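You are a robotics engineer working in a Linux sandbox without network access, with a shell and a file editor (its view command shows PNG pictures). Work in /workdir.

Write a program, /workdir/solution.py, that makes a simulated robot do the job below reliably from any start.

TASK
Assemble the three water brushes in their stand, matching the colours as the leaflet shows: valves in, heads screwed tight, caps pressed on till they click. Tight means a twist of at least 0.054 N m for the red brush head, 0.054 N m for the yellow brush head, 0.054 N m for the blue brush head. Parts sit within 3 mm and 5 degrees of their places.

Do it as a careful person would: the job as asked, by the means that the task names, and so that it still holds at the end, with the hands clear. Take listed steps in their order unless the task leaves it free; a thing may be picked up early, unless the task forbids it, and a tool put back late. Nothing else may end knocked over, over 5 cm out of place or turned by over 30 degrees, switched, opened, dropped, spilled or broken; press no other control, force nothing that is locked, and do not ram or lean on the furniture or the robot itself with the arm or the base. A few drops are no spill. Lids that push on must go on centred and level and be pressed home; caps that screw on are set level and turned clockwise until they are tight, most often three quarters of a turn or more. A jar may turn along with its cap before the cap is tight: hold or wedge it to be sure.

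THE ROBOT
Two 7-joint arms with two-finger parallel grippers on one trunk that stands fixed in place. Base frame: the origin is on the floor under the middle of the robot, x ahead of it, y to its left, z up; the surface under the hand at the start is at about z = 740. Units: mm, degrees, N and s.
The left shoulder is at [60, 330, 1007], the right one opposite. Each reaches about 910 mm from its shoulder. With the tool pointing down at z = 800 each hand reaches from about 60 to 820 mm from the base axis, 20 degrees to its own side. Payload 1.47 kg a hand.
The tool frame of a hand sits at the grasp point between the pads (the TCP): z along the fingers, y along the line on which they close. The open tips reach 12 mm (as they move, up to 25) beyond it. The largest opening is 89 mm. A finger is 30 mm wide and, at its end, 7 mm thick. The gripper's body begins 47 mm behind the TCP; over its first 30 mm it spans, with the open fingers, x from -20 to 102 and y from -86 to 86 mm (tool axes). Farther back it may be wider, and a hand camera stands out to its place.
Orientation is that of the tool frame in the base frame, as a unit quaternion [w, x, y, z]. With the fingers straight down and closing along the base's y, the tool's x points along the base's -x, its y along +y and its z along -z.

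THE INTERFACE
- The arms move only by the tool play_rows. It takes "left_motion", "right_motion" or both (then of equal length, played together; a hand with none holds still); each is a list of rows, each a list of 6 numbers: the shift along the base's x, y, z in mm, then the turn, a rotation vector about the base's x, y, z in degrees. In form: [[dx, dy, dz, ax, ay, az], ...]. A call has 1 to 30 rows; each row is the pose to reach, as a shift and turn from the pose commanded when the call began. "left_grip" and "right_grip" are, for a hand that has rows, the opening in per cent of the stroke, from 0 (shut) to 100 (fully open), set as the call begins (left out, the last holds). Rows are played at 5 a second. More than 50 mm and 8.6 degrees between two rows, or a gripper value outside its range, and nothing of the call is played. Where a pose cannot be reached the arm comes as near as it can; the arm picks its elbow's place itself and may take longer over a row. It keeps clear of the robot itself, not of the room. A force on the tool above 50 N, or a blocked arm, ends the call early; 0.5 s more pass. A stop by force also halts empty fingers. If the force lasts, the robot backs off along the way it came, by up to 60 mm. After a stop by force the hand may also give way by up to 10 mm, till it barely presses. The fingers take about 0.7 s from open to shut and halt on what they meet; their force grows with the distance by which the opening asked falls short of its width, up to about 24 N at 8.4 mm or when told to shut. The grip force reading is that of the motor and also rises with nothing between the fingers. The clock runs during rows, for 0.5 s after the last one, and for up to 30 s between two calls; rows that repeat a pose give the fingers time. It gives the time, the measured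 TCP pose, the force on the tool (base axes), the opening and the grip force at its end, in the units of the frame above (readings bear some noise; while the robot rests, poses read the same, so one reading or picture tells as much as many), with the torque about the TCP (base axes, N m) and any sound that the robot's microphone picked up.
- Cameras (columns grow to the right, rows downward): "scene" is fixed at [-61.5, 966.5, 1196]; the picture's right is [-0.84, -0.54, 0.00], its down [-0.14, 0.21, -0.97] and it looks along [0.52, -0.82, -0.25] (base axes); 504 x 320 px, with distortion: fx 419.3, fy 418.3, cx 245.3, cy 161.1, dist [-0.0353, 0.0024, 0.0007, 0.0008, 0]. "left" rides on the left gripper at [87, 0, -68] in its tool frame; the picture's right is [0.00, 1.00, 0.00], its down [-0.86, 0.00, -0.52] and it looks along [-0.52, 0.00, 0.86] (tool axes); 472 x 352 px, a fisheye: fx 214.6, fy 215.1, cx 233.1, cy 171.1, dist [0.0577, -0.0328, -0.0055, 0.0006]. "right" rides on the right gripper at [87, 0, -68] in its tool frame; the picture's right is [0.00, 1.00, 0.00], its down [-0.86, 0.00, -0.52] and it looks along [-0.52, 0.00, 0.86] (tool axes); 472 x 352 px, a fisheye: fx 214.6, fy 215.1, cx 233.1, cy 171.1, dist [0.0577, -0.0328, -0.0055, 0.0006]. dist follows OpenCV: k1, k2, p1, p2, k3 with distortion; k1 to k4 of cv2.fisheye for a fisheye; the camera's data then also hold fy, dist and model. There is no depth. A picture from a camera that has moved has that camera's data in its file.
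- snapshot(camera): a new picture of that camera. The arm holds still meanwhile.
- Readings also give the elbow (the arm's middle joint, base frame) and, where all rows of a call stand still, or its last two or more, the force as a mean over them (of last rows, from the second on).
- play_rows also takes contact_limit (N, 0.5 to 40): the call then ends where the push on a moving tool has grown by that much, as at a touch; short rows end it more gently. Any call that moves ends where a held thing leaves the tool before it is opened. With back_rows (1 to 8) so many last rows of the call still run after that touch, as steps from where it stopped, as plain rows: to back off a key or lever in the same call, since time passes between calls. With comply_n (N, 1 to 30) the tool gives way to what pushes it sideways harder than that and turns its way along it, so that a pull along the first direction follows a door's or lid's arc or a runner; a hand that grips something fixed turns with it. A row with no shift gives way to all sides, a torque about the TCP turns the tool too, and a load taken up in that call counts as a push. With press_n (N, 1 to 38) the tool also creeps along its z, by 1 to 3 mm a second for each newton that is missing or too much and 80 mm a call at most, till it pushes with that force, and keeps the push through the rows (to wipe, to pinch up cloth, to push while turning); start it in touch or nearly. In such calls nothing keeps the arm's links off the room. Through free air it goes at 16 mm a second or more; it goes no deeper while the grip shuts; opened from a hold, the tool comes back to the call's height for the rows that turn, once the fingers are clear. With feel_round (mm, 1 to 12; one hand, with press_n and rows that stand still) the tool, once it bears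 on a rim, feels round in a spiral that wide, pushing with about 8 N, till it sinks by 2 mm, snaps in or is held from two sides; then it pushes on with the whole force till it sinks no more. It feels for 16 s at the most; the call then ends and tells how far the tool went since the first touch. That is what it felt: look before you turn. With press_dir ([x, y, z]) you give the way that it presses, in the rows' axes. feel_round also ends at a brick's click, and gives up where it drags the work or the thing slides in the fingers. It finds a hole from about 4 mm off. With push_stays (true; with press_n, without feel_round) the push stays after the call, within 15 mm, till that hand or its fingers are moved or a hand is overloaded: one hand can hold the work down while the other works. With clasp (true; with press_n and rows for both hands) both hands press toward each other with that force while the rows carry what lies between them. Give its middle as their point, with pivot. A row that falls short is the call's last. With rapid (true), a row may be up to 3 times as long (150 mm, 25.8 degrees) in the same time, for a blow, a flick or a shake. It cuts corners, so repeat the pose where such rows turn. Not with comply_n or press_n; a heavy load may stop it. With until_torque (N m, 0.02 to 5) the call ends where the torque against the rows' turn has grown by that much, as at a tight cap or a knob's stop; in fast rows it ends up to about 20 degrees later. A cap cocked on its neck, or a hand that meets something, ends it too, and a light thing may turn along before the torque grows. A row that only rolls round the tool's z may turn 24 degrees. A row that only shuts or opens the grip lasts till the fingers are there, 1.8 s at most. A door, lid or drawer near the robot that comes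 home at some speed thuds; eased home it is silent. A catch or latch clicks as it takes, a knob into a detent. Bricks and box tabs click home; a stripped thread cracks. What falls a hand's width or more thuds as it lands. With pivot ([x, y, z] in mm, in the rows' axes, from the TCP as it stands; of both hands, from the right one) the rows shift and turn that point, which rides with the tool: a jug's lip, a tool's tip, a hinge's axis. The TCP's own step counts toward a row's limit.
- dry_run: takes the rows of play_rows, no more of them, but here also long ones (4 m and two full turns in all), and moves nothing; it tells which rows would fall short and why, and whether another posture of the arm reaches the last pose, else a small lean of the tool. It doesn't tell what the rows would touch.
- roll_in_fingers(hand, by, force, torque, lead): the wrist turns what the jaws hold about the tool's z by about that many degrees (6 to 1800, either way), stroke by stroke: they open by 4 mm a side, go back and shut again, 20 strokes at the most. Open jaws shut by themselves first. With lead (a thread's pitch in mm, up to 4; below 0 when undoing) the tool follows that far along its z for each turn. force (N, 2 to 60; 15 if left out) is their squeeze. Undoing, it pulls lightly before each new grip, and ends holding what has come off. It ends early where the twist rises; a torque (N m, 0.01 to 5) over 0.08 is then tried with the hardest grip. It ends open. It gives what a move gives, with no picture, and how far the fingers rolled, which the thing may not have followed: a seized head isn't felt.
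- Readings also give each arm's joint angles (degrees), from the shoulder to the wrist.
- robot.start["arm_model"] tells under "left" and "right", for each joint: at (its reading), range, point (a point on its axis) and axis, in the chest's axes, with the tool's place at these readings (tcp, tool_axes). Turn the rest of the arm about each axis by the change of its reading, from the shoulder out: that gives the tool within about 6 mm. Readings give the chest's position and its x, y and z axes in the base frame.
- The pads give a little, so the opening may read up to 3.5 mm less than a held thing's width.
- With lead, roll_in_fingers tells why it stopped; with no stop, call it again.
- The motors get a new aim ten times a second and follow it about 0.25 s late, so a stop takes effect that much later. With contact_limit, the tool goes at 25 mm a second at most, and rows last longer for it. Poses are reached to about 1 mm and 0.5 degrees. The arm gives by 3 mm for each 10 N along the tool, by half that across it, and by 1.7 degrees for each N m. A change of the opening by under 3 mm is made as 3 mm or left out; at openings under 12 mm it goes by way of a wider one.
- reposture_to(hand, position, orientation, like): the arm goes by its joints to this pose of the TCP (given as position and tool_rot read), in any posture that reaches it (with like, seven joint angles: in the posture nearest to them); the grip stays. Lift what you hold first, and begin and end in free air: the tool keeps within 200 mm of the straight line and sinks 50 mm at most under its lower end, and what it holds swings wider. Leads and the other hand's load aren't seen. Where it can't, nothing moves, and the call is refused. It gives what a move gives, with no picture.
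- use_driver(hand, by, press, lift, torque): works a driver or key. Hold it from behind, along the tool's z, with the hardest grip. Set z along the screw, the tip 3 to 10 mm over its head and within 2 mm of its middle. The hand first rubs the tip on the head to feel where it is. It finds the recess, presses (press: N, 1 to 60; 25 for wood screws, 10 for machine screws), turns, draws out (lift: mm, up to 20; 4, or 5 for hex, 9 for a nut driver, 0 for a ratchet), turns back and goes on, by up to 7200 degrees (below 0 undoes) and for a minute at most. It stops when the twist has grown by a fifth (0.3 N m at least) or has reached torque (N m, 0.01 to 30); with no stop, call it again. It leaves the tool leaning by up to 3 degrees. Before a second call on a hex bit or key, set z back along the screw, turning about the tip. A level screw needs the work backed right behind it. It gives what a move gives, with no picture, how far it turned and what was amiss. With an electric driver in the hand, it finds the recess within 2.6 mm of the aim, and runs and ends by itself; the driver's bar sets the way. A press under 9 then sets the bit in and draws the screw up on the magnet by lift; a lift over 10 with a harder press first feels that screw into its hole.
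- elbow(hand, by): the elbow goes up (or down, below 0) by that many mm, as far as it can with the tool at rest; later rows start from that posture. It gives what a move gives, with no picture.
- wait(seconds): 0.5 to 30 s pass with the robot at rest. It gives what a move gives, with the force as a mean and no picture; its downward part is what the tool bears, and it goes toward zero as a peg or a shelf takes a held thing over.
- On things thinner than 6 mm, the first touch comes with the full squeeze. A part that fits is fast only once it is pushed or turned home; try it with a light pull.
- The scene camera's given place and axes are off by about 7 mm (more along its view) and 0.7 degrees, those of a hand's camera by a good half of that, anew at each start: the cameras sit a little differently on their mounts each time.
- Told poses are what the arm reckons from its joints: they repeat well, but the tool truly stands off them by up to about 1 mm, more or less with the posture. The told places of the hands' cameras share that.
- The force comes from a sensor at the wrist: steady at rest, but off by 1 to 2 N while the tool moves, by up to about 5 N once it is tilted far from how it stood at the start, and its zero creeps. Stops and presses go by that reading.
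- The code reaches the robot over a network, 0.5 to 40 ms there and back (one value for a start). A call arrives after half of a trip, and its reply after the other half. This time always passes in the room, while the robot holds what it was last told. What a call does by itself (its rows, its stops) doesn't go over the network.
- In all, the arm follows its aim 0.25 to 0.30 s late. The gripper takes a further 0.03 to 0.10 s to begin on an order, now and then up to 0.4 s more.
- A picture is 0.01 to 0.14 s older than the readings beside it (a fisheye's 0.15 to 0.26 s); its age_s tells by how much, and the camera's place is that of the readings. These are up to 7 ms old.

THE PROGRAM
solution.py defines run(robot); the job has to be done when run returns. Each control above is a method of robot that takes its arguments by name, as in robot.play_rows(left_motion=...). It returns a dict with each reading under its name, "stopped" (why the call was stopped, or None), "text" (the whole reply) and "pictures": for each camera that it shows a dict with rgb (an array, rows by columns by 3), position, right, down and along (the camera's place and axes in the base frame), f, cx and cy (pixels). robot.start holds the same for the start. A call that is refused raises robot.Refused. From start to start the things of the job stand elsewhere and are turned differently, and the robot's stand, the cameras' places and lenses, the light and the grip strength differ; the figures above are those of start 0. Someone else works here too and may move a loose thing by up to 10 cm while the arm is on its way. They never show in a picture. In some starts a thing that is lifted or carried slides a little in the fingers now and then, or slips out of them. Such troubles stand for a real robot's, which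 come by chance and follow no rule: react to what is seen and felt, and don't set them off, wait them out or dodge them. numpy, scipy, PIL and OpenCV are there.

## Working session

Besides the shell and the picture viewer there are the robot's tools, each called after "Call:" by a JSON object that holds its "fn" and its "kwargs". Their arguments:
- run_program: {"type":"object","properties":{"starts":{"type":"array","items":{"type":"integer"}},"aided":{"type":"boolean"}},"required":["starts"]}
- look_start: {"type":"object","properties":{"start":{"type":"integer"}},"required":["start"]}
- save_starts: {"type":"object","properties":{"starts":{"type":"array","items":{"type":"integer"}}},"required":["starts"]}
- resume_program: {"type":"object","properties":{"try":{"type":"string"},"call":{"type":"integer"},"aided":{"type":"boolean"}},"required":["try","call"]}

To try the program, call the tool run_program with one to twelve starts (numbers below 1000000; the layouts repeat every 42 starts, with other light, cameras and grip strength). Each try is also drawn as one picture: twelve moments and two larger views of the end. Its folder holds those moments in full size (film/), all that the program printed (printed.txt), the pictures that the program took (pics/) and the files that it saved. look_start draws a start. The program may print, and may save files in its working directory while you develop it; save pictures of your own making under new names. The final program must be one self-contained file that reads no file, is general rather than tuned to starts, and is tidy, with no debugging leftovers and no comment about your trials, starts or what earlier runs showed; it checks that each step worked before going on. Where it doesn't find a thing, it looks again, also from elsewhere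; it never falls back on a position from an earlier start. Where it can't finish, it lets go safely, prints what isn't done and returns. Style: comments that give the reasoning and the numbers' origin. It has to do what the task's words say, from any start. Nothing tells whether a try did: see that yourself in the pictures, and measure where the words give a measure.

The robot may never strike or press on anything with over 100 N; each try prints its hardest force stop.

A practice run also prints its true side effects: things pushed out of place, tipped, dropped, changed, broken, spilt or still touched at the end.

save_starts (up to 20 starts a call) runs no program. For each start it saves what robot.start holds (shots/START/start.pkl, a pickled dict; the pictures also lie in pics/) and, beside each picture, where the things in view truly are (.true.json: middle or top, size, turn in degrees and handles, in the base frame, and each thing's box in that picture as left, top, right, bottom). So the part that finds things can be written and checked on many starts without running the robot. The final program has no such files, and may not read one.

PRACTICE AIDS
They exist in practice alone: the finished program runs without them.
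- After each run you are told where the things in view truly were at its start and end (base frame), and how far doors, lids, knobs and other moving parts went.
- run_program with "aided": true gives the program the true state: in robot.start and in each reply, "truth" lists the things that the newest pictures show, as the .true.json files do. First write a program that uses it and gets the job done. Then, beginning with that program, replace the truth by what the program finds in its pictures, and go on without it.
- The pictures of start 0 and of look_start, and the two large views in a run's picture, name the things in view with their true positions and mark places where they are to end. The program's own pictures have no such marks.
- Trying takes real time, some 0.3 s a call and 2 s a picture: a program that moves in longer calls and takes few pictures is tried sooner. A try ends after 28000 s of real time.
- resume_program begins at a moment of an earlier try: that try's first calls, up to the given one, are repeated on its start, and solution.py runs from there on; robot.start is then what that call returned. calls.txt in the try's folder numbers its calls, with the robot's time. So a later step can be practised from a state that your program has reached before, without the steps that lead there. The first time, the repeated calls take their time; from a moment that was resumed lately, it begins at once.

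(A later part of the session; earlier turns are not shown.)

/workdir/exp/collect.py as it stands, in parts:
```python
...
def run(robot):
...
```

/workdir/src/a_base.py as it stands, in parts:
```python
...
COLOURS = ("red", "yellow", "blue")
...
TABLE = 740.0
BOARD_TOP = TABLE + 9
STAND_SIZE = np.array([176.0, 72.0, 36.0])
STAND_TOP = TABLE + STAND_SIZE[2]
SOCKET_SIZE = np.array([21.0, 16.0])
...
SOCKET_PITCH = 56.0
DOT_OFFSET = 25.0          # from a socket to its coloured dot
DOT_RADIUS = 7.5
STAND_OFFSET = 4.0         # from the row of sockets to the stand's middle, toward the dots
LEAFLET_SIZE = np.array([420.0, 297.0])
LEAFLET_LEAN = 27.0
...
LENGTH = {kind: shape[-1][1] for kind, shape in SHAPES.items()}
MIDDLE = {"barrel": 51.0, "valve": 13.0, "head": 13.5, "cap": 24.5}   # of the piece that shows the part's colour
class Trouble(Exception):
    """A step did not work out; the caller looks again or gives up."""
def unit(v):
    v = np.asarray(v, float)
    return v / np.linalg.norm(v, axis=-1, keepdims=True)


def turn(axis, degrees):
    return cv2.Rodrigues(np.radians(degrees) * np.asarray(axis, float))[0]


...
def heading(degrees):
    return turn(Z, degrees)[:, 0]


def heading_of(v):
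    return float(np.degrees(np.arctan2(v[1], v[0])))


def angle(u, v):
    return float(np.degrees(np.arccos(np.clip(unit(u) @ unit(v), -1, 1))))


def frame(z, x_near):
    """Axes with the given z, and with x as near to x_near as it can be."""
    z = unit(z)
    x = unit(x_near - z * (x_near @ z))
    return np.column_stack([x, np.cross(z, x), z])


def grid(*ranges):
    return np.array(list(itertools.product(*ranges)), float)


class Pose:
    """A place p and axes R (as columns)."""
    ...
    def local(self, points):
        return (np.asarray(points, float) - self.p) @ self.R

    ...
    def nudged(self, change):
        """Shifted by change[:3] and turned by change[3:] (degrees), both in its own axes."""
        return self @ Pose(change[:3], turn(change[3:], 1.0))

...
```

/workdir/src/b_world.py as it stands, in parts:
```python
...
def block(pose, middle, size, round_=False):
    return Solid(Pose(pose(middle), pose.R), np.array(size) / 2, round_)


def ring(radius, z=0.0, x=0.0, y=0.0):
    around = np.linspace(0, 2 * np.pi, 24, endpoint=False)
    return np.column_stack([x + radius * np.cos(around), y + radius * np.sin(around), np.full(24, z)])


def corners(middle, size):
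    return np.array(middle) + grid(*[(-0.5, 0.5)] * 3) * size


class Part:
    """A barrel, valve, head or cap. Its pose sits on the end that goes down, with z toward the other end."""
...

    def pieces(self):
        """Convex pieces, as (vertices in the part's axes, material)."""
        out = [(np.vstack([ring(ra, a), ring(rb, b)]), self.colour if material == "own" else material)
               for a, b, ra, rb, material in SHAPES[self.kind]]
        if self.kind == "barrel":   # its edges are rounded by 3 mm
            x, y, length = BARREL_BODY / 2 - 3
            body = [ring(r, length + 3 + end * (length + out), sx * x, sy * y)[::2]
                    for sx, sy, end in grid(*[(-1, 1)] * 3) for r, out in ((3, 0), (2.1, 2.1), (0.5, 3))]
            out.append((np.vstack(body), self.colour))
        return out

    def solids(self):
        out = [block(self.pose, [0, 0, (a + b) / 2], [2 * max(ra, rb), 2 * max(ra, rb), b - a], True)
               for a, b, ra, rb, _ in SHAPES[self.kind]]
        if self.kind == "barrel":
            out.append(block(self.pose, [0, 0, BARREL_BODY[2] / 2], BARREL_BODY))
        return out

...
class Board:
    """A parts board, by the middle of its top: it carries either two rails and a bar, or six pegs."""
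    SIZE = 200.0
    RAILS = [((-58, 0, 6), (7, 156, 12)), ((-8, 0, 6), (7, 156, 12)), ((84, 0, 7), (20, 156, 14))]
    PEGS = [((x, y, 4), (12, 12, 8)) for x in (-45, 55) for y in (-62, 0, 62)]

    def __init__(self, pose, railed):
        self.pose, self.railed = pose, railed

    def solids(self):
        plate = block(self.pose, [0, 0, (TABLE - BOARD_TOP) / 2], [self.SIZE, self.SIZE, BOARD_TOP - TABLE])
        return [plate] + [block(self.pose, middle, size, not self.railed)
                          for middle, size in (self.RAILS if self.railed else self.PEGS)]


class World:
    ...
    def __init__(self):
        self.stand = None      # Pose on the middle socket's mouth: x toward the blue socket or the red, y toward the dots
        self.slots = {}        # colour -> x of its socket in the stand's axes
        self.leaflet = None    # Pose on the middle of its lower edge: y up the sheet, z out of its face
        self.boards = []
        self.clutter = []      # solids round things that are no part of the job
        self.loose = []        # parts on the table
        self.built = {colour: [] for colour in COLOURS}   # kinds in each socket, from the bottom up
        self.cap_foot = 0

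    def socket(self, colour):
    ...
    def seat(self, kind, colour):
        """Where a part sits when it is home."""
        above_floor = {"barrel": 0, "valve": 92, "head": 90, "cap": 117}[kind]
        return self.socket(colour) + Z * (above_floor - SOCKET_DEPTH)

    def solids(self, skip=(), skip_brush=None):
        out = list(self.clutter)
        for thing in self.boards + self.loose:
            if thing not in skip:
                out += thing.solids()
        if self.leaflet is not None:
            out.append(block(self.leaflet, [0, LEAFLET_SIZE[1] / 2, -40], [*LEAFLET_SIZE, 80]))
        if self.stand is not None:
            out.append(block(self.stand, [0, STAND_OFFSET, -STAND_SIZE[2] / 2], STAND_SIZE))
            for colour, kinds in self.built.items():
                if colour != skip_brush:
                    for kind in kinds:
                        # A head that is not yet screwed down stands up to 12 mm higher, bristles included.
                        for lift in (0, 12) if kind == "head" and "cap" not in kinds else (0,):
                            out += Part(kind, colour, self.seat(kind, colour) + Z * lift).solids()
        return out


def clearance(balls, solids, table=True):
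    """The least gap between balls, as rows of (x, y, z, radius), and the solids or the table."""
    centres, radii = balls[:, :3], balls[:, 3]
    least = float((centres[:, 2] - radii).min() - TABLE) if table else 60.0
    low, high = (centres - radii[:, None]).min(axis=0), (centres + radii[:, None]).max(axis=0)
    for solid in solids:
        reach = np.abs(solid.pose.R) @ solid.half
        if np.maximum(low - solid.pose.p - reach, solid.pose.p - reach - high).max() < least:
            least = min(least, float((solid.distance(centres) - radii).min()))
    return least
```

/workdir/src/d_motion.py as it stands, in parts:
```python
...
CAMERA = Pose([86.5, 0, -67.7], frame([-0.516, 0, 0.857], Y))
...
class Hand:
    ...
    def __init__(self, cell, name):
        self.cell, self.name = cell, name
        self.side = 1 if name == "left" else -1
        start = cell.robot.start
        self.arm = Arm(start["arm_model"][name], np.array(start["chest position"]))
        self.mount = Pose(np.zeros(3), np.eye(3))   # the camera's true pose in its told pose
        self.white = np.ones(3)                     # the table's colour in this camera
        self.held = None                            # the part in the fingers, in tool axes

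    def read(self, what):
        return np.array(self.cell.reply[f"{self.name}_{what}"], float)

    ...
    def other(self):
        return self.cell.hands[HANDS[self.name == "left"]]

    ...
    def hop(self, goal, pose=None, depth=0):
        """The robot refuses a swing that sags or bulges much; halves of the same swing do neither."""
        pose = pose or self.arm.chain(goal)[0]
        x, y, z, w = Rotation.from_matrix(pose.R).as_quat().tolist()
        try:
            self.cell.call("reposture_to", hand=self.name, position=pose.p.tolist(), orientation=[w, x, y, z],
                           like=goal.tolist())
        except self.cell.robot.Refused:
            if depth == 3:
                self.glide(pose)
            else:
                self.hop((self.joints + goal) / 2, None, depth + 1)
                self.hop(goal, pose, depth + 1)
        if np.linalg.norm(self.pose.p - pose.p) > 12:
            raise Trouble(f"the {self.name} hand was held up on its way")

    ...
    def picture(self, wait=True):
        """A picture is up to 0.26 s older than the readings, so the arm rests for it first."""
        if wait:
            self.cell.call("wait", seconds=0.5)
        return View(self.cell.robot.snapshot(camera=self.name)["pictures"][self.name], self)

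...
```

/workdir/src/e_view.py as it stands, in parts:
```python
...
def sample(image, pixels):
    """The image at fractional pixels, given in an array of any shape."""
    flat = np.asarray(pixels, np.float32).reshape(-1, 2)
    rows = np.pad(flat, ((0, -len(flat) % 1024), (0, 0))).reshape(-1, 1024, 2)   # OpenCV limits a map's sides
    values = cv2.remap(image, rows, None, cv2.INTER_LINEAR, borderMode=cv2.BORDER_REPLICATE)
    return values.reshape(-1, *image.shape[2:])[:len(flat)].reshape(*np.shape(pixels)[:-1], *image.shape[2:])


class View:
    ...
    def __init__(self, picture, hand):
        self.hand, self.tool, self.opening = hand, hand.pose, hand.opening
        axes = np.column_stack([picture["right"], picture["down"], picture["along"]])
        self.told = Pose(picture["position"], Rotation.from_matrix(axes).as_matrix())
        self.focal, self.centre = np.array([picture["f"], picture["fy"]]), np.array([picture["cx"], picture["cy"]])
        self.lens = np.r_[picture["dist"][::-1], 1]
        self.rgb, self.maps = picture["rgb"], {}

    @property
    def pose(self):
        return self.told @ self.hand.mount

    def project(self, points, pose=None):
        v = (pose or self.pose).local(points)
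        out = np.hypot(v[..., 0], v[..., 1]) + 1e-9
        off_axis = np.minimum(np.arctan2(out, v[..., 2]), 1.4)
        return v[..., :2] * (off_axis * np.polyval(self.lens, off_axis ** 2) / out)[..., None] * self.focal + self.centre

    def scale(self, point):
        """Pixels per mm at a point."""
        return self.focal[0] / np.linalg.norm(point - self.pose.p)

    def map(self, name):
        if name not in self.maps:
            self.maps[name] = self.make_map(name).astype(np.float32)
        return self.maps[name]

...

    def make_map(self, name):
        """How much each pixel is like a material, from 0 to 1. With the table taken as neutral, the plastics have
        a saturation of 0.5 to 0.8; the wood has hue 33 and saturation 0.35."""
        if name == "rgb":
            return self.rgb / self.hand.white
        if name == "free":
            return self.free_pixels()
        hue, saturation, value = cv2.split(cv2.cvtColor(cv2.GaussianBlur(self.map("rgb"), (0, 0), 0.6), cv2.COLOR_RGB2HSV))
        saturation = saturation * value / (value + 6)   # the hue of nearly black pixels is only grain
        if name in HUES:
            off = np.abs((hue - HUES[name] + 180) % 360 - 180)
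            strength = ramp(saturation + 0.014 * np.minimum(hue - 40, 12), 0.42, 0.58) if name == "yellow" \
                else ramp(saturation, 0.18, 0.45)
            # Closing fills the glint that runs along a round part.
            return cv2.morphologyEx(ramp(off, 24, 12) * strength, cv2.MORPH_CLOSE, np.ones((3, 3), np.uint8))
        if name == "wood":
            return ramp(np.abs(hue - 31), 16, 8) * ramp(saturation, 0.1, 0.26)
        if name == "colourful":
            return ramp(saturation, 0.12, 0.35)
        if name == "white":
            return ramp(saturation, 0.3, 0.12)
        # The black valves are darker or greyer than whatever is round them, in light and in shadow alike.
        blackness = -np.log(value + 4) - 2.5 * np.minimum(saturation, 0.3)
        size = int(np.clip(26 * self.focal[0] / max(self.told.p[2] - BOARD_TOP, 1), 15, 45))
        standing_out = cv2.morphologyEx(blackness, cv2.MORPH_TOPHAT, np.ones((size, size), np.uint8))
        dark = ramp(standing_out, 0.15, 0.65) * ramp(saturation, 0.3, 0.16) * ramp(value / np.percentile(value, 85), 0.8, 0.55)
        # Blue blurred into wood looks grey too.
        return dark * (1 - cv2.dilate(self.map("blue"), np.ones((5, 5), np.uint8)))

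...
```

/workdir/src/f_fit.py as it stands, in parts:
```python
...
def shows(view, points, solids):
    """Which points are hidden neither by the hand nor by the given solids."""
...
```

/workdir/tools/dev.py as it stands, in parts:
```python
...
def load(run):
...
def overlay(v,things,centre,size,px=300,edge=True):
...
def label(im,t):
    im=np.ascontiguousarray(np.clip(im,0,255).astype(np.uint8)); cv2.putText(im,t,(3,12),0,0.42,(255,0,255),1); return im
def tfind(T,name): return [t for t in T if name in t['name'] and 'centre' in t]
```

```bash
cd /workdir && python3 - <<'E'
s=open('/workdir/src/e_view.py').read()
s=s.replace('''        self.hand, self.tool, self.opening = hand, hand.pose, hand.opening
        axes = np.column_stack([picture["right"], picture["down"], picture["along"]])
        self.told = Pose(picture["position"], Rotation.from_matrix(axes).as_matrix())
''','''        self.hand, self.told_tool, self.opening = hand, hand.told_pose, hand.opening
        axes = np.column_stack([picture["right"], picture["down"], picture["along"]])
        # The camera's place is reckoned from the tool's, so that what is seen and where the tool goes agree.
        self.told = Pose(self.told_tool(CAMERA.p), Rotation.from_matrix(axes).as_matrix())
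''')
s=s.replace('''        return self.told @ self.hand.mount
''','''        return self.told @ self.hand.mount + self.hand.bias

    @property
    def tool(self):
        return self.told_tool + self.hand.bias
''')
open('/workdir/src/e_view.py','w').write(s)
s=open('/workdir/src/d_motion.py').read()
s=s.replace('''    def pose(self):
        w, x, y, z = self.read("tool_rot")
        return Pose(self.read("position"), Rotation.from_quat([x, y, z, w]).as_matrix())
''','''    def told_pose(self):
        w, x, y, z = self.read("tool_rot")
        return Pose(self.read("position"), Rotation.from_quat([x, y, z, w]).as_matrix())

    @property
    def pose(self):
        return self.told_pose + self.bias
''')
s=s.replace('''        self.white = ''','''        self.bias = np.zeros(3)                     # from where the arm reckons it is to where it is
        self.white = ''')
s=s.replace("position=pose.p.tolist()","position=(pose.p - self.bias).tolist()")
open('/workdir/src/d_motion.py','w').write(s)
E
cat > src/g_find.py <<'E'


# ---------------------------------------------------------------- finding the fixtures

class Plan:
    """The work area from above, on a grid with x down the rows and y along them."""
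    LOW, HIGH = np.array([250.0, -660.0]), np.array([990.0, 600.0])

    def __init__(self, views, z, step=2.0):
        self.views, self.step = views, step
        x, y = np.meshgrid(*(np.arange(a, b, step) for a, b in zip(self.LOW, self.HIGH)), indexing="ij")
        self.points = np.dstack([x, y, np.full_like(x, z)])
        self.pixels = [view.project(self.points) for view in views]
        # A near view counts for more than a far one.
        self.weights = [(sample(view.map("free"), pixels) > 0.99) * (300 / np.linalg.norm(self.points - view.pose.p, axis=2)) ** 3
                        for view, pixels in zip(views, self.pixels)]

    def layers(self, name):
        return [sample(view.map(name), pixels) for view, pixels in zip(self.views, self.pixels)]

    def mean(self, name):
        total = sum(weight * layer for weight, layer in zip(self.weights, self.layers(name)))
        return (total / (sum(self.weights) + 0.01)).astype(np.float32)

    def spots(self, name, inner, outer):
        """How much a disc of the material stands out from a ring that begins at the outer radius."""
        reach = int((outer + 4) / self.step)
        radius = self.step * np.hypot(*np.mgrid[-reach:reach + 1, -reach:reach + 1])
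        disc, around = radius <= inner, (radius >= outer) & (radius <= outer + 4)
        return cv2.filter2D(self.mean(name), -1, disc / disc.sum() - around / around.sum())

    def peaks(self, score, apart, least, most):
        """The best (score, point) pairs that lie apart."""
        score, found = score.copy(), []
        while len(found) < most and score.max() > least:
            at = np.unravel_index(score.argmax(), score.shape)
            found.append((float(score[at]), self.points[at]))
            cv2.circle(score, (int(at[1]), int(at[0])), int(apart / self.step), -1, -1)
        return found


def table_colour(views):
    """The table fills most of a view from high up, so the median tint of its well-lit pixels is the table's."""
    pixels = np.concatenate([view.rgb[20:200:4, 100:380:4].reshape(-1, 3) for view in views]).astype(float)
    pixels = pixels[(pixels.max(axis=1) < 250) & (pixels.max(axis=1) > 50)]
    return 3 * np.median(pixels / pixels.sum(axis=1, keepdims=True), axis=0)


def stand_marks(world):
    """The dots, and the mouths of the sockets that are still empty."""
    marks = [(ring(DOT_RADIUS, 0, x, DOT_OFFSET), colour) for colour, x in world.slots.items()]
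    return marks + [(corners([x, 0, 0], [*SOCKET_SIZE, 0]), "dark") for colour, x in world.slots.items() if not world.built[colour]]


def find_stand(world, views):
    """The stand is where a red, a yellow and a blue dot lie in a row at the sockets' pitch. Tells if it was found."""
    plan, rows = Plan(views, STAND_TOP), []
    for dots in itertools.product(*(plan.peaks(plan.spots(colour, 6, 10), 15, 0.15, 6) for colour in COLOURS)):
        for order in ((0, 1, 2), (1, 0, 2), (0, 2, 1)):
            a, b, c = (dots[i][1] for i in order)
            if np.linalg.norm(a + c - 2 * b) < 10 and abs(np.linalg.norm(c - a) - 2 * SOCKET_PITCH) < 8:
                rows.append((sum(score for score, _ in dots), order, (a + b + c) / 3, unit(c - a)))
    if not rows:
        return False
    _, order, middle, along = max(rows, key=lambda row: row[0])
    options = []
    for sign in (1, -1):
        R = frame(Z, sign * along)
        pose = Pose(middle - DOT_OFFSET * R[:, 1], R)
        slots = {COLOURS[i]: sign * (place - 1) * SOCKET_PITCH for place, i in enumerate(order)}
        if slots == world.slots or not world.slots:
            mouths = pose(np.outer(list(slots.values()), X))
            options.append((sum(view.at("dark", mouths).sum() for view in views), pose, slots))
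    if options:
        _, pose, world.slots = max(options, key=lambda option: option[0])
        world.stand, _ = fit(stand_marks(world), pose, views, [4, 4, 0, 0, 0, 3], solids=world.brush_solids())
    return bool(options)


def calibrate(hand, views, world, anchor):
    """Finds how the camera sits on the hand: the dots must be in the same place from every view. The first hand to
    do so anchors the stand; what the other one finds different, and the stand's height for both, is their bias."""
    sightings = []
    for view, (colour, x) in itertools.product(views, world.slots.items()):
        dot = Pose(world.stand([x, DOT_OFFSET, 0]), world.stand.R)
        if shows(view, dot(ring(DOT_RADIUS + 2)), []).all():
            seen, support = fit([(ring(DOT_RADIUS), colour)], dot, [view], [8, 8, 0, 0, 0, 0], reach=min(13, 8 * view.scale(dot.p)))
            if support > 0.8:
                sightings.append((view, [x, DOT_OFFSET, 0], view.project(seen.p)))
    if len(sightings) < 10:
        raise Trouble(f"the {hand.name} camera sees too little of the stand's dots")

    def unpack(x):
        return Pose(x[:3], turn(x[3:6], 1.0)), world.stand.nudged(np.r_[x[6:9], 0, 0, x[9]])

    def misses(x):   # in units of the 0.4 mm that the arm's pose is good to; the mount is good to 4 mm and 0.6 degrees
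        mount, stand = unpack(x)
        return np.concatenate([(view.project(stand(dot), view.told @ mount) - pixel) / view.scale(stand.p) / 0.4
                               for view, dot, pixel in sightings] + [x[:3] / 4, x[3:6] / 0.6])

    hand.mount, stand = unpack(least_squares(misses, np.zeros(10), loss="soft_l1", f_scale=2).x)
    if anchor:
        world.stand = Pose([*stand.p[:2], STAND_TOP], stand.R)
    hand.bias = world.stand.p - stand.p


def find_boards(views):
    """Squares of wood with bare table round them; the edges on top tell rails from pegs, and which way they run."""
    plan = Plan(views, BOARD_TOP, 4.0)
    wood = np.maximum(plan.mean("wood"), 0.6 * plan.mean("colourful"))
    yaws, scores = np.arange(0, 90, 3), []
    for yaw in yaws:
        out = np.abs(grid(range(-42, 43), range(-42, 43)) * plan.step @ turn(Z, yaw)[:2, :2]).max(axis=1).reshape(85, 85) - Board.SIZE / 2
        inside, outside = (out < 0) & (out > -30), (out > 0) & (out < 16)
        scores.append(cv2.filter2D(wood, -1, inside / inside.sum() - outside / outside.sum()))
    boards = []
    for _, point in plan.peaks(np.max(scores, axis=0), 190, 0.5, 2):
        row, column = np.round((point[:2] - plan.LOW) / plan.step).astype(int)
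        pose = Pose(point, turn(Z, yaws[np.argmax([score[row, column] for score in scores])]))
        near = sorted(views, key=lambda view: -view.scale(point))[:3]
        pose, _ = fit(Board(pose, False).pieces()[:1], pose, near, [4, 4, 0, 0, 0, 3])
        options = [Board(pose.nudged([0, 0, 0, 0, 0, yaw]), railed) for railed in (True, False) for yaw in (0, 90, 180, 270)]
        boards.append(max(options, key=lambda board: fit(board.pieces()[1:], board.pose, near, np.zeros(6), reach=1.5)[1]))
    return boards


def find_leaflet(views):
    """The leaning plane on which the print looks the same from all views, and the stretch of it that has print."""
    prints = []
    for view in views:
        grey = np.log(view.map("rgb").min(axis=2) + 15)
        prints.append((cv2.GaussianBlur(grey, (0, 0), 1.3) - cv2.GaussianBlur(grey, (0, 0), 6)).clip(-0.15, 0.15) * view.map("free"))

    def sheet(x, yaw):
        return Pose([x, 0, TABLE], turn(Z, yaw) @ turn(Y, LEAFLET_LEAN) @ np.column_stack([-Y, Z, -X]))

    def agreement(x, yaw, step):
        across = np.arange(-500, 500, step)
        points = sheet(x, yaw)(grid(across, np.arange(45, 150, step), [0]))
        layers = np.array([sample(image, view.project(points)) for image, view in zip(prints, views)])
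        return across, (layers.sum(axis=0) ** 2 - (layers ** 2).sum(axis=0)).reshape(len(across), -1).sum(axis=1)

    best = max(grid(np.arange(620, 940, 8), np.arange(-12, 13, 3)), key=lambda place: agreement(*place, 9)[1].sum())
    best = max(best + grid(np.arange(-8, 9, 2), np.arange(-3, 3.1, 0.75)), key=lambda place: agreement(*place, 5)[1].sum())
    across, printed = agreement(*best, 2)
    printed = np.sqrt(np.maximum(printed, 0))
    width = int(LEAFLET_SIZE[0] / 2) - 10   # the print has a margin of 10 mm
    return sheet(*best).nudged([across[np.convolve(printed, np.ones(width), "same").argmax()], 0, 0, 0, 0, 0])
E
python3 - <<'E'
s=open('/workdir/src/b_world.py').read()
s=s.replace('''    def solids(self):
        plate =''','''    def pieces(self):
        tops = [corners(middle, size) for middle, size in self.RAILS] if self.railed else \\
            [np.vstack([ring(size[0] / 2, z, x, y) for z in (0, size[2])]) for (x, y, _), size in self.PEGS]
        plate = corners([0, 0, (TABLE - BOARD_TOP) / 2], [self.SIZE, self.SIZE, BOARD_TOP - TABLE])
        return [(plate, "wood")] + [(top, None) for top in tops]

    def solids(self):
        plate =''')
a=s.index('    def solids(self, skip=()'); b=s.index('def clearance')
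s=s[:a]+'''    def brush_solids(self, but=None):
        out = []
        for colour, kinds in self.built.items():
            for kind in kinds if colour != but else ():
                # A head that is not yet screwed down stands up to 12 mm higher.
                for lift in (0, 12) if kind == "head" and colour not in self.tight else (0,):
                    out += Part(kind, colour, self.seat(kind, colour) + Z * lift).solids()
        return out

    def solids(self, skip=(), skip_brush=None):
        out = list(self.clutter)
        for thing in self.boards + self.loose:
            if thing not in skip:
                out += thing.solids()
        if self.leaflet is not None:
            out.append(block(self.leaflet, [0, LEAFLET_SIZE[1] / 2, -40], [*LEAFLET_SIZE, 80]))
        if self.stand is not None:
            out.append(block(self.stand, [0, STAND_OFFSET, -STAND_SIZE[2] / 2], STAND_SIZE))
        return out + self.brush_solids(but=skip_brush)


'''+s[b:]
s=s.replace("        self.cap_foot = 0\n","        self.tight = set()     # colours whose head is screwed tight\n")
open('/workdir/src/b_world.py','w').write(s)
E
cat >> tools/dev.py <<'E'
def prepare(run,boards=True):
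    c,V,T=load(run); w=c.world; sv=[v for v in V if v.tag=='survey']
    assert find_stand(w,sv)
    for i,h in enumerate(c.hands.values()): calibrate(h,[v for v in V if v.hand is h and v.tag in('survey','calib')],w,i==0)
    if boards: w.boards=find_boards(sv); w.leaflet=find_leaflet(sv)
    return c,V,T
def ortho(v,pose,w,h,res,step=10):
    gx,gy=np.arange(-w/2,w/2,res)+res/2,np.arange(-h/2,h/2,res)+res/2
    P=pose(np.dstack([*np.meshgrid(gx,-gy),np.zeros((len(gy),len(gx)))])); im=cv2.remap(v.map('rgb'),v.project(P).astype(np.float32),None,cv2.INTER_CUBIC)
    im=np.ascontiguousarray(np.clip(im*min(2.5,215/np.percentile(im,97)),0,255).astype(np.uint8))
    if step:
        for x in np.arange(-(w//2//step)*step,w/2,step):
            for y in np.arange(-(h//2//step)*step,h/2,step): cv2.circle(im,(int((x+w/2)/res),int((y+h/2)/res)),2 if x%50==0 and y%50==0 else 1,(0,255,0) if x and y else (255,0,255),-1)
    return im
E
cat > exp/t3.py <<'E'
exec(open('/workdir/tools/dev.py').read())
ims=[]
for r in ('015_start3','015_start4','015_start18'):
    t=time.time(); c,V,T=prepare(r); w=c.world; print(r,round(time.time()-t,1),'s')
    st=tfind(T,'stand')[-1]; print(' stand',w.stand([0,STAND_OFFSET,0]),heading_of(w.stand.R[:,0]),w.slots,st['centre'],st['yaw'],[h.bias for h in c.hands.values()])
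    for b in w.boards: print(' board',b.pose.p,round(heading_of(b.pose.R[:,0]),1),b.railed)
    print('   true',[(t['centre'],t['yaw']) for t in tfind(T,'board')])
    L=w.leaflet; print(' leaflet',L.p+96.5*unit(-L.axis*[1,1,0]),heading_of(L.R[:,0]),[(t['centre'],t['yaw']) for t in tfind(T,'leaflet')])
    if r=='015_start3':
        bl=[b for b in w.boards if b.pose.p[1]>0][0]; br=[b for b in w.boards if b.pose.p[1]<0][0]
        ims+=[ortho(V[4],Pose(bl.pose.p+12*Z,np.eye(3)),220,220,1/3.5),ortho(V[19],Pose(br.pose.p+8*Z,np.eye(3)),220,220,1/3.5),ortho(V[23],w.stand,220,110,1/3.5),ortho(V[6],w.stand,220,110,1/3.5)]
sheet(ims[:2]+[np.vstack(ims[2:])],3,scale=.85)
E
python3 exp/t3.py
```

```text
015_start3 8.2 s
 stand [532.29  -0.85 776.  ] -112.93695904384286 {'red': 56.0, 'yellow': 0.0, 'blue': -56.0} [532.0, -1.0, 758.0] 67.0 [array([ 0.  ,  0.  , -0.88]), array([-0.19, -0.35, -0.23])]
 board [ 635.23 -229.38  749.  ] 0.2 False
 board [634.91 230.09 749.  ] -90.0 True
   true [([635.0, 230.0, 751.0], -90.0), ([635.0, -230.0, 748.0], -90.0)]
 leaflet [875.22 -54.73 740.  ] -89.25000000000001 [([874.0, -45.0, 873.0], -89.0)]
015_start4 8.7 s
 stand [552.89  67.54 776.  ] 125.66124902181791 {'red': 56.0, 'yellow': 0.0, 'blue': -56.0} [553.0, 67.0, 758.0] -54.0 [array([ 0.  ,  0.  , -0.29]), array([ 0.11, -1.03, -1.29])]
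 board [ 636.31 -178.95  749.  ] 0.3 False
 board [639.23 286.35 749.  ] 96.9 False
   true [([635.0, -180.0, 748.0], -90.0), ([639.0, 286.0, 751.0], -83.0)]
 leaflet [874.15  27.26 740.  ] -89.25000000000001 [([875.0, 50.0, 873.0], -90.0)]
015_start18 8.1 s
 stand [ 573.84 -113.42  776.  ] 163.4903531739927 {'red': 56.0, 'yellow': 0.0, 'blue': -56.0} [574.0, -113.0, 758.0] -16.0 [array([ 0.  ,  0.  , -0.78]), array([-0.45, -0.19, -0.71])]
 board [ 635.15 -329.84  749.  ] 0.2 False
 board [640.42 126.61 749.  ] -2.4 False
   true [([640.0, 127.0, 751.0], -92.0), ([635.0, -330.0, 748.0], -90.0)]
 leaflet [871.47 -79.26 740.  ] -90.75 [([872.0, -68.0, 873.0], -90.0)]
```

View /workdir/v/a.png

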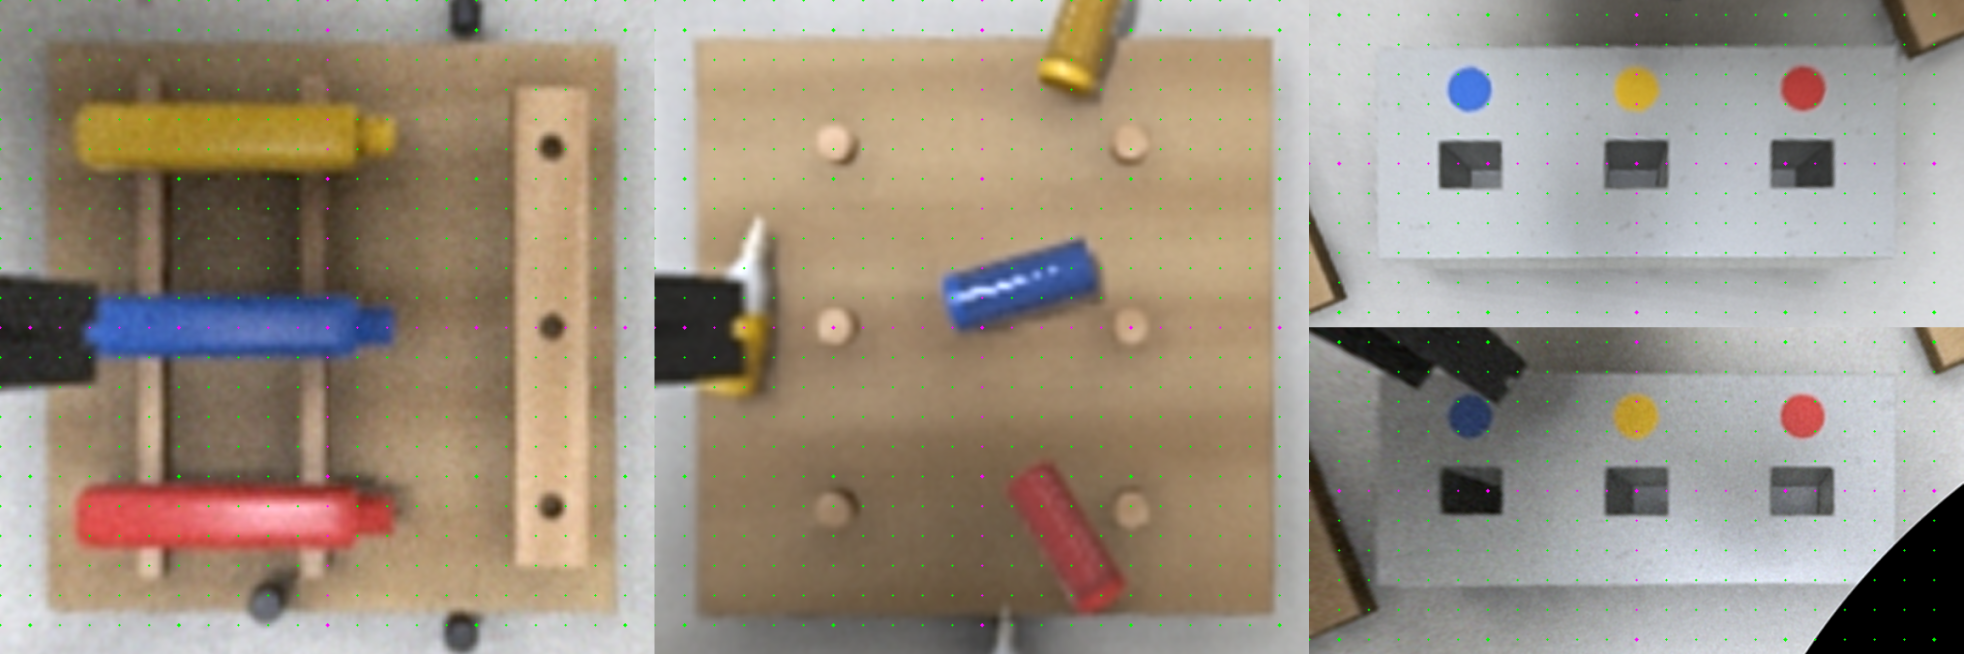

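```bash
cd /workdir && python3 - <<'E'
s=open('/workdir/src/b_world.py').read()
s=s.replace('''[((-58, 0, 6), (7, 156, 12)), ((-8, 0, 6), (7, 156, 12)), ((84, 0, 7), (20, 156, 14))]''','''[((-60, 0, 6), (8, 168, 12)), ((-5, 0, 6), (8, 168, 12)), ((75, 0, 7), (24, 160, 14))]''')
s=s.replace("for x in (-45, 55) for y in (-62, 0, 62)]","for x in (-50, 50) for y in (-61, 0, 61)]")
open('/workdir/src/b_world.py','w').write(s)
s=open('/workdir/src/g_find.py').read()
s=s.replace('''    return sheet(*best).nudged([across[np.convolve(printed, np.ones(width), "same").argmax()], 0, 0, 0, 0, 0])
''','''    middle = across[np.convolve(printed, np.ones(width), "same").argmax()]
    # The print is lopsided, so the sheet's own edges have the last word.
    paper = [(corners([0, LEAFLET_SIZE[1] / 2, 0], [*LEAFLET_SIZE, 0]), None)]
    fits = [fit(paper, sheet(*best).nudged([middle + shift, 0, 0, 0, 0, 0]), views, [6, 1, 1, 0, 0.5, 0], reach=3)
            for shift in range(-36, 37, 8)]
    return max(fits, key=lambda result: result[1])[0]
''')
open('/workdir/src/g_find.py','w').write(s)
E
cat > src/h_parts.py <<'E'


# ---------------------------------------------------------------- finding the parts

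# The stretches of each part that show its colour, as (from, to, radius).
SHOWN = {"barrel": [(0, 90, 9.5), (90, 102, 6.3)], "valve": [(0, 10, 3.6), (10, 21, 5.9)],
         "head": [(0, 27, 10)], "cap": [(0, 49, 9.7)]}
LYING_HEIGHT = {"barrel": 7.5, "valve": 5.9, "head": 10.0, "cap": 10.0}


def material_of(kind, colour):
    return "dark" if kind == "valve" else colour


def likeness(kind, colour, middles, axes, views, taken=()):
    """For many poses at once: how well the part's colour fills its shape, and stops at its sides and at both ends.
    What lies within the parts that are already taken is explained by them and counts neither way."""
    stretches, total, weight = SHOWN[kind], 0.0, 1e-6
    for view in views:
        scale = view.scale(middles[0])
        margin, ray = max(2.5, 1.8 / scale), unit(middles - view.pose.p)
        side = unit(np.cross(axes, ray) + 1e-6)
        along, end_on = np.cross(ray, side), np.abs((axes * ray).sum(axis=1))[:, None, None]
        (bottom, _, low), (_, top, high) = stretches[0], stretches[-1]
        # Probes as (along the axis, to the side, past an end's face as it is seen, and a plain margin past that).
        groups = [[(z, k * r, 0, 0) for a, b, r in stretches for z in np.linspace(a + 2, b - 2, (b - a) // 8 + 2) for k in (-0.6, 0, 0.6)],
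                  [(z, k * (r + margin), 0, 0) for a, b, r in stretches for z in np.linspace(a + 3, b - 3, (b - a) // 8 + 2) for k in (-1, 1)],
                  [(bottom, k * low, -low, -margin) for k in (-0.5, 0, 0.5)], [(top, k * high, high, margin) for k in (-0.5, 0, 0.5)]]
        means, seen = [], []
        for group in groups:
            z, out, face, past = np.array(group).T[:, None, :, None]
            pixels = view.project(middles[:, None] + (z - MIDDLE[kind]) * axes[:, None] + out * side[:, None] + (face * end_on + past) * along[:, None])
            free = sample(view.map("free"), pixels)
            means.append((sample(view.without(material_of(kind, colour), taken), pixels) * free).sum(axis=1) / (free.sum(axis=1) + 1e-6))
            seen.append(free.mean(axis=1))
        share = np.mean(seen, axis=0) ** 4 * scale ** 2
        total = total + share * (means[0] - 0.5 * means[1] - 0.3 * means[2] - 0.3 * means[3])
        weight = weight + share
    return total / (weight + 0.02)


def lay(kind, middle, axis):
    """The pose of a part with its x level."""
    R = frame(axis, np.cross(Z, axis) + 1e-6 * Y)
    return Pose(middle - MIDDLE[kind] * R[:, 2], R)


def search(kind, colour, point, views, spread, taken=()):
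    """The likeliest pose near a point, lying, leaning or standing, as (likeness, middle, axis)."""
    ways = [heading(yaw) for yaw in range(0, 360, 15)] + [Z, -Z]
    shifts = grid(*[np.linspace(-spread, spread, 5)] * 2, (-9, 0, 9))
    middles, axes = np.repeat(point + shifts, len(ways), axis=0), np.tile(ways, (len(shifts), 1))
    rng, size = np.random.default_rng(0), np.array([[spread / 3, spread / 3, 4], [0.2, 0.2, 0.2]])
    for _ in range(6):   # each round scatters new poses round the best ones, less widely than the last
        above_table = middles[:, 2] - TABLE - np.abs(axes[:, 2]) * MIDDLE[kind] * 0.7 > 0.5 * LYING_HEIGHT[kind] * (1 - np.abs(axes[:, 2]))
        scores = likeness(kind, colour, middles, axes, views, taken) - ~above_table
        order = np.argsort(-scores)[:12]
        best = scores[order[0]], middles[order[0]], axes[order[0]]
        noise = rng.normal(size=(2, 360, 3)) * size[:, None]
        noise[:, :12] = 0
        middles, axes = np.tile(middles[order], (30, 1)) + noise[0], unit(np.tile(axes[order], (30, 1)) + noise[1])
        size *= 0.65
    return best


def closed_end(cap, views):
    """Above 0 if the cap's top looks like its closed end, which has an opaque band of fuller colour than the tube."""
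    votes = 0.0
    for view in views:
        facing = frame(cap.pose.axis, view.pose.p - cap.middle)
        points = np.array([[cap.pose(z * Z) + 9.5 * facing @ heading(around) for around in (-50, -30, -10, 10, 30, 50)]
                           for z in (LENGTH["cap"] - 2.2, LENGTH["cap"] - 8, 2.2, 8)])
        rgb = view.at("rgb", points)
        fullness = np.log(np.ptp(rgb, axis=2) + 5)
        if view.at("free", points).min() > 0.99:
            side_on = np.linalg.norm(np.cross(cap.pose.axis, unit(view.pose.p - cap.middle)))
            votes += np.median(fullness[0] - fullness[1] - fullness[2] + fullness[3]) * (side_on * view.scale(cap.middle)) ** 2
    return votes


def identify(kind, colour, middle, axis, views):
    """Fits the part both ways round, and returns the better one with its edges' support."""
    options = []
    for way in (axis, -axis):
        shift = 0 if way is axis or kind != "valve" else 2 * (LENGTH[kind] / 2 - MIDDLE[kind])
        part = Part(kind, colour, lay(kind, middle + shift * axis, way))
        part.pose, support = fit(part.pieces(), part.pose, views, [3, 3, 3, 10, 10, 3], MIDDLE[kind] * Z, reach=3.5)
        if kind == "cap":
            hint = closed_end(part, views)
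        elif kind == "head":   # only the white nose tells which way a head points
            hint = fit(part.pieces()[1:], part.pose, views, [0.5, 0.5, 1, 3, 3, 0], MIDDLE[kind] * Z, reach=1.5)[1]
        else:
            hint = likeness(kind, colour, part.middle[None], part.pose.axis[None], views)[0]
        options.append((support + hint, support, part))
    options.sort(key=lambda option: -option[0])
    options[0][2].sure = options[0][0] - options[1][0]
    return options[0][2], options[0][1]


def could_lie_at(world, point):
    """False for the leaflet's print and the stand's dots and sockets, which look much like parts."""
    on_leaflet = world.leaflet.local(point)
    in_stand = np.abs(world.stand.local(point) - STAND_OFFSET * Y)[:2] < STAND_SIZE[:2] / 2
    return not (abs(on_leaflet[0]) < LEAFLET_SIZE[0] / 2 and on_leaflet[2] < 0) and not in_stand.all()


def find_parts(world, views, wanted):
    """Looks over the whole table for the wanted (kind, colour) pairs. Long parts come first, since a short one
    would fit on them too."""
    plan, found = Plan(views, BOARD_TOP + 9), []
    for kind, colour in sorted(set(wanted), key=lambda pair: -SHOWN[pair[0]][-1][1]):
        spots = plan.spots(material_of(kind, colour), 4, 10) if kind == "valve" else plan.spots(colour, 7, 18)
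        points = [point for _, point in plan.peaks(spots, 16, 0.08, 40) if could_lie_at(world, point)]
        options = []
        for point in points[:14 if kind == "valve" else 8]:
            near = sorted(views, key=lambda view: -view.scale(point) * (0.1 + view.at("free", point)))[:4]
            options.append((*search(kind, colour, point, near, 24 if kind == "barrel" else 8, found), near))
        count = wanted.count((kind, colour))
        for score, middle, axis, near in sorted(options, key=lambda option: -option[0]):
            if count and score > 0.35 and could_lie_at(world, middle) and \
                    all(np.linalg.norm(middle - other.middle) > 10 for other in found):
                found.append(identify(kind, colour, middle, axis, near)[0])
                found[-1].score = score
                count -= 1
    return found
E
python3 - <<'E'
s=open('/workdir/src/e_view.py').read()
s=s.replace('''    def make_map(''','''    def without(self, name, parts):
        """A material's map with the given parts of that material blanked out."""
        key = (name, *(part for part in parts if name == (part.colour or "dark")))
        if key not in self.maps:
            self.maps[key] = self.map(name).copy()
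            for part in key[1:]:
                for vertices, _ in part.pieces():
                    cv2.fillConvexPoly(self.maps[key], cv2.convexHull(self.project(part.pose(vertices)).round().astype(np.int32)), 0)
        return self.maps[key]

    def make_map(''')
open('/workdir/src/e_view.py','w').write(s)
E
cat >> tools/dev.py <<'E'
ALL=[(k,c) for k in('barrel','head','cap') for c in COLOURS]+[('valve',None)]*3
def compare(p,T):
    ts=[t for t in T if 'centre' in t and p.kind in t['name'] and (p.colour or '') in t['name']]
    if not ts: return 'no truth'
    L={'red':58,'yellow':60,'blue':63}[p.colour] if p.kind=='head' else LENGTH[p.kind]; m=p.pose(L/2*Z)
    t=min(ts,key=lambda t:np.linalg.norm(m-t['centre'])); tilt=angle(p.pose.axis,Z); dy=(heading_of(p.pose.axis)-t['yaw']-90+90)%180-90
    return f"err {m-t['centre']} tilt {tilt:.0f}/{t['tilt']} dyaw {dy if 10<t['tilt']<170 else 0:.1f}"
E
cat > exp/t4.py <<'E'
exec(open('/workdir/tools/dev.py').read())
ims=[]
for r in ('015_start3','015_start4','015_start18'):
    c,V,T=prepare(r); w=c.world; sv=[v for v in V if v.tag=='survey']
    L=w.leaflet; print(r,[(round(heading_of(b.pose.R[:,0])),b.railed) for b in w.boards],'leaflet',L.p+96.5*unit(-L.axis*[1,1,0]),heading_of(L.R[:,0]),[(t['centre'],t['yaw']) for t in tfind(T,'leaflet')])
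    t=time.time(); P=find_parts(w,sv,ALL); print(time.time()-t)
    for p in P:
        print(' ',str(p).ljust(14),round(p.score,2),round(p.sure,2),compare(p,T))
        ims.append(label(overlay(max(sv,key=lambda v:v.scale(p.middle)*v.at('free',p.middle)),[p],p.middle,120 if p.kind=='barrel' else 100 if p.kind=='head' else 70,150),str(p)))
sheet(ims,12)
E
python3 exp/t4.py
```

```text
015_start3 [(-180, False), (0, True)] leaflet [876.17 -44.67 742.35] -88.7572076637454 [([874.0, -45.0, 873.0], -89.0)]Traceback (most recent call last):
  File "/workdir/exp/t4.py", line 6, in <module>
    t=time.time(); P=find_parts(w,sv,ALL); print(time.time()-t)
                     ~~~~~~~~~~^^^^^^^^^^
  File "/workdir/src/h_parts.py", line 116, in find_parts
    near = sorted(views, key=lambda view: -view.scale(point) * (0.1 + view.at("free", point)))[:4]
           ~~~~~~^^^^^^^^^^^^^^^^^^^^^^^^^^^^^^^^^^^^^^^^^^^^^^^^^^^^^^^^^^^^^^^^^^^^^^^^^^^^^
  File "/workdir/src/h_parts.py", line 116, in <lambda>
    near = sorted(views, key=lambda view: -view.scale(point) * (0.1 + view.at("free", point)))[:4]
                                                                      ~~~~~~~^^^^^^^^^^^^^^^
  File "/workdir/src/e_view.py", line 56, in at
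    return sample(self.map(name), self.project(points))
  File "/workdir/src/e_view.py", line 17, in sample
    return values.reshape(-1, *image.shape[2:])[:len(flat)].reshape(*np.shape(pixels)[:-1], *image.shape[2:])
           ~~~~~~~~~~~~~~~~~~~~~~~~~~~~~~~~~~~~~~~~~~~~~~~~~~~~~~~~^^^^^^^^^^^^^^^^^^^^^^^^^^^^^^^^^^^^^^^^^^
TypeError: reshape() takes exactly 1 argument (0 given)
```

View /workdir/v/a.png

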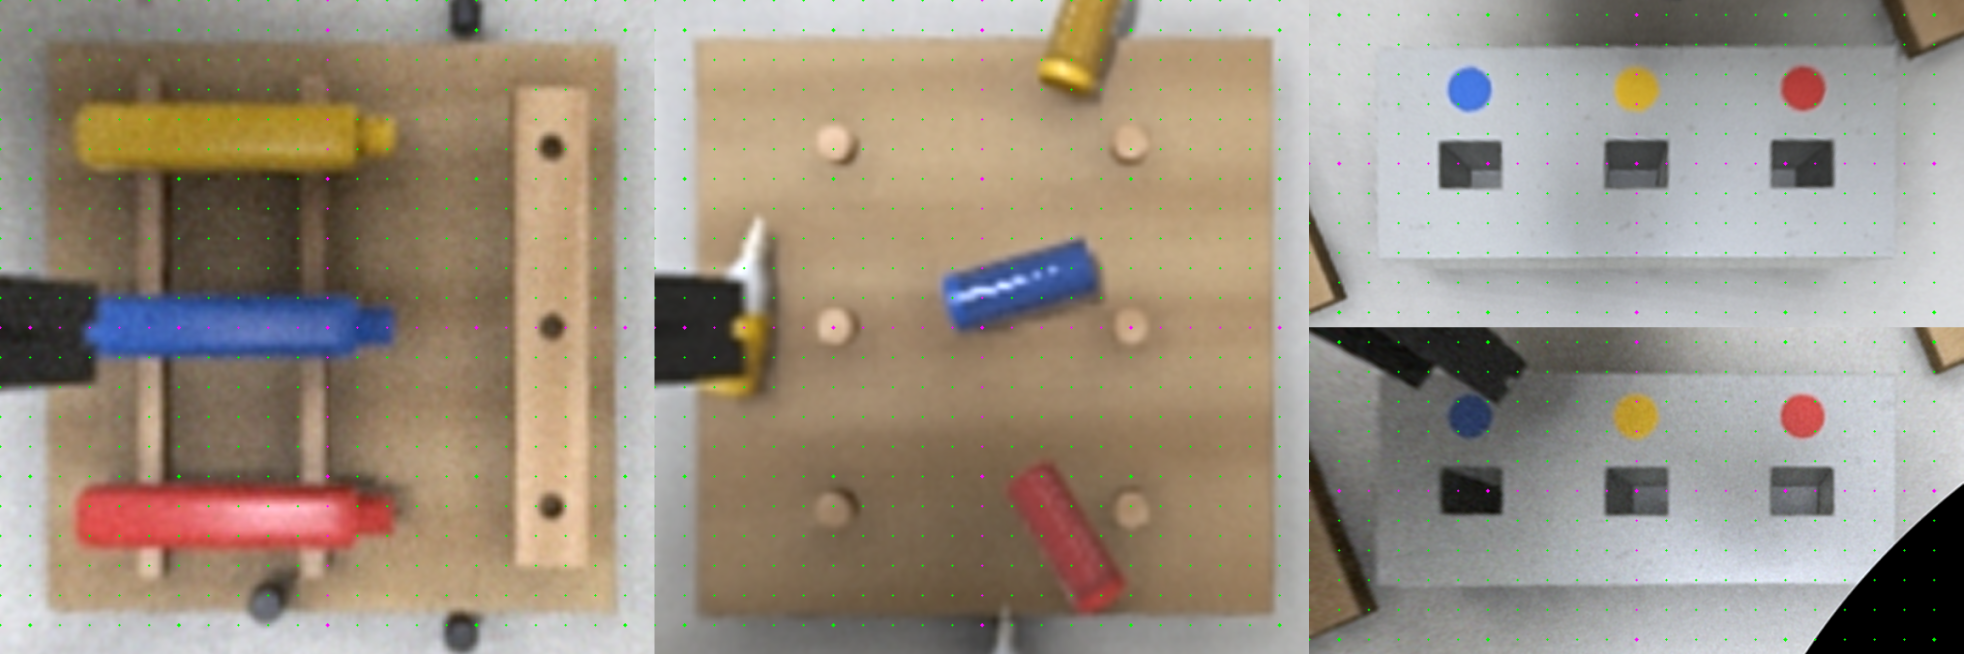

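```bash
cd /workdir && sed -i 's/\.reshape(\*np.shape(pixels)\[:-1\], \*image.shape\[2:\])/.reshape(np.shape(pixels)[:-1] + image.shape[2:])/' src/e_view.py && python3 exp/t4.py
```

```text
015_start3 [(-180, False), (0, True)] leaflet [876.17 -44.67 742.35] -88.7572076637454 [([874.0, -45.0, 873.0], -89.0)]
28.698068857192993
  blue barrel    0.97 0.25 err [ 0.06  0.39 -0.11] tilt 90/90 dyaw 0.0
  red barrel     0.83 0.27 err [0.11 0.34 0.19] tilt 90/90 dyaw -0.0
  yellow barrel  0.83 0.22 err [ 0.39  0.33 -0.38] tilt 89/90 dyaw -0.1
  yellow cap     0.86 0.1 err [-119.67 -111.06    5.58] tilt 163/89 dyaw 32.2
  blue cap       0.92 2.01 err [-0.08  0.77 -0.49] tilt 90/90 dyaw -0.2
  red cap        0.98 0.46 err [ 0.55  0.43 -0.89] tilt 89/90 dyaw -0.7
  yellow head    0.8 0.04 err [117.45  87.76 -18.36] tilt 151/90 dyaw -31.6
  blue head      0.96 0.54 err [-0.79 -1.02 -2.64] tilt 96/90 dyaw -4.0
  red head       0.97 0.92 err [0.59 1.1  1.42] tilt 84/90 dyaw -5.7
  valve          0.94 0.35 err [0.57 0.36 0.14] tilt 65/90 dyaw -11.7
  valve          0.88 0.1 err [0.4  0.25 0.17] tilt 7/0 dyaw 0.0
  valve          0.86 0.04 err [0.75 0.17 2.13] tilt 16/0 dyaw 0.0
015_start4 [(0, False), (7, True)] leaflet [876.29  50.75 742.79] -89.91056396347217 [([875.0, 50.0, 873.0], -90.0)]
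28.45556616783142
  blue barrel    0.97 0.22 err [-0.29  0.28 -0.18] tilt 90/90 dyaw -0.2
  red barrel     0.83 0.18 err [-0.08  0.65  0.39] tilt 90/90 dyaw 0.0
  yellow barrel  0.85 0.21 err [0.07 0.67 0.03] tilt 90/90 dyaw -0.3
  yellow cap     0.77 0.08 err [ 2.06  1.32 -1.8 ] tilt 61/115 dyaw -82.3
  blue cap       0.95 0.46 err [0.56 0.76 0.65] tilt 89/91 dyaw -2.2
  red cap        0.96 0.33 err [ 1.61  1.39 -0.54] tilt 92/90 dyaw 1.2
  yellow head    0.98 0.5 err [0.57 1.73 0.54] tilt 89/90 dyaw 0.2
  blue head      0.98 0.54 err [0.56 1.66 2.05] tilt 87/90 dyaw 1.0
  red head       0.9 0.34 err [-0.02  1.17  0.67] tilt 91/90 dyaw 0.5
  valve          0.95 0.33 err [-0.03  0.74 -0.6 ] tilt 76/90 dyaw 0.2
  valve          0.93 0.32 err [-1.4  -0.12  0.72] tilt 109/90 dyaw 12.5
  valve          0.82 0.06 err [-1.6  -0.51  8.38] tilt 152/0 dyaw 0.0
015_start18 [(0, False), (-2, True)] leaflet [873.64 -67.89 742.71] -90.45098523040286 [([872.0, -68.0, 873.0], -90.0)]
28.148316144943237
  blue barrel    0.98 0.25 err [ 0.45 -0.37  0.06] tilt 90/90 dyaw -0.3
  red barrel     0.83 0.25 err [-0.07 -0.12 -0.44] tilt 90/90 dyaw -0.2
  yellow barrel  0.87 0.24 err [ 0.21 -0.93 -0.24] tilt 90/90 dyaw -0.3
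  yellow cap     0.94 0.63 err [-0.11  0.63 -0.48] tilt 94/90 dyaw -0.5
  blue cap       0.94 1.33 err [-0.34 -0.25 -0.08] tilt 91/90 dyaw 1.8
  red cap        0.94 1.05 err [-0.46 -0.26 -0.17] tilt 89/90 dyaw 0.2
  yellow head    0.96 0.81 err [ 0.71 -0.35 -0.05] tilt 88/90 dyaw -7.6
  blue head      0.97 0.35 err [ 0.86 -0.23  0.1 ] tilt 93/90 dyaw 11.2
  red head       0.94 0.01 err [-11.74  29.55  15.41] tilt 59/90 dyaw 15.4
  valve          0.96 0.41 err [ 1.5  -0.53 -0.89] tilt 70/90 dyaw -4.6
  valve          0.86 0.44 err [ 0.94 -0.04 -0.09] tilt 128/135 dyaw -34.5
  valve          0.81 0.03 err [230.26 -58.55   1.72] tilt 120/90 dyaw -13.9
```

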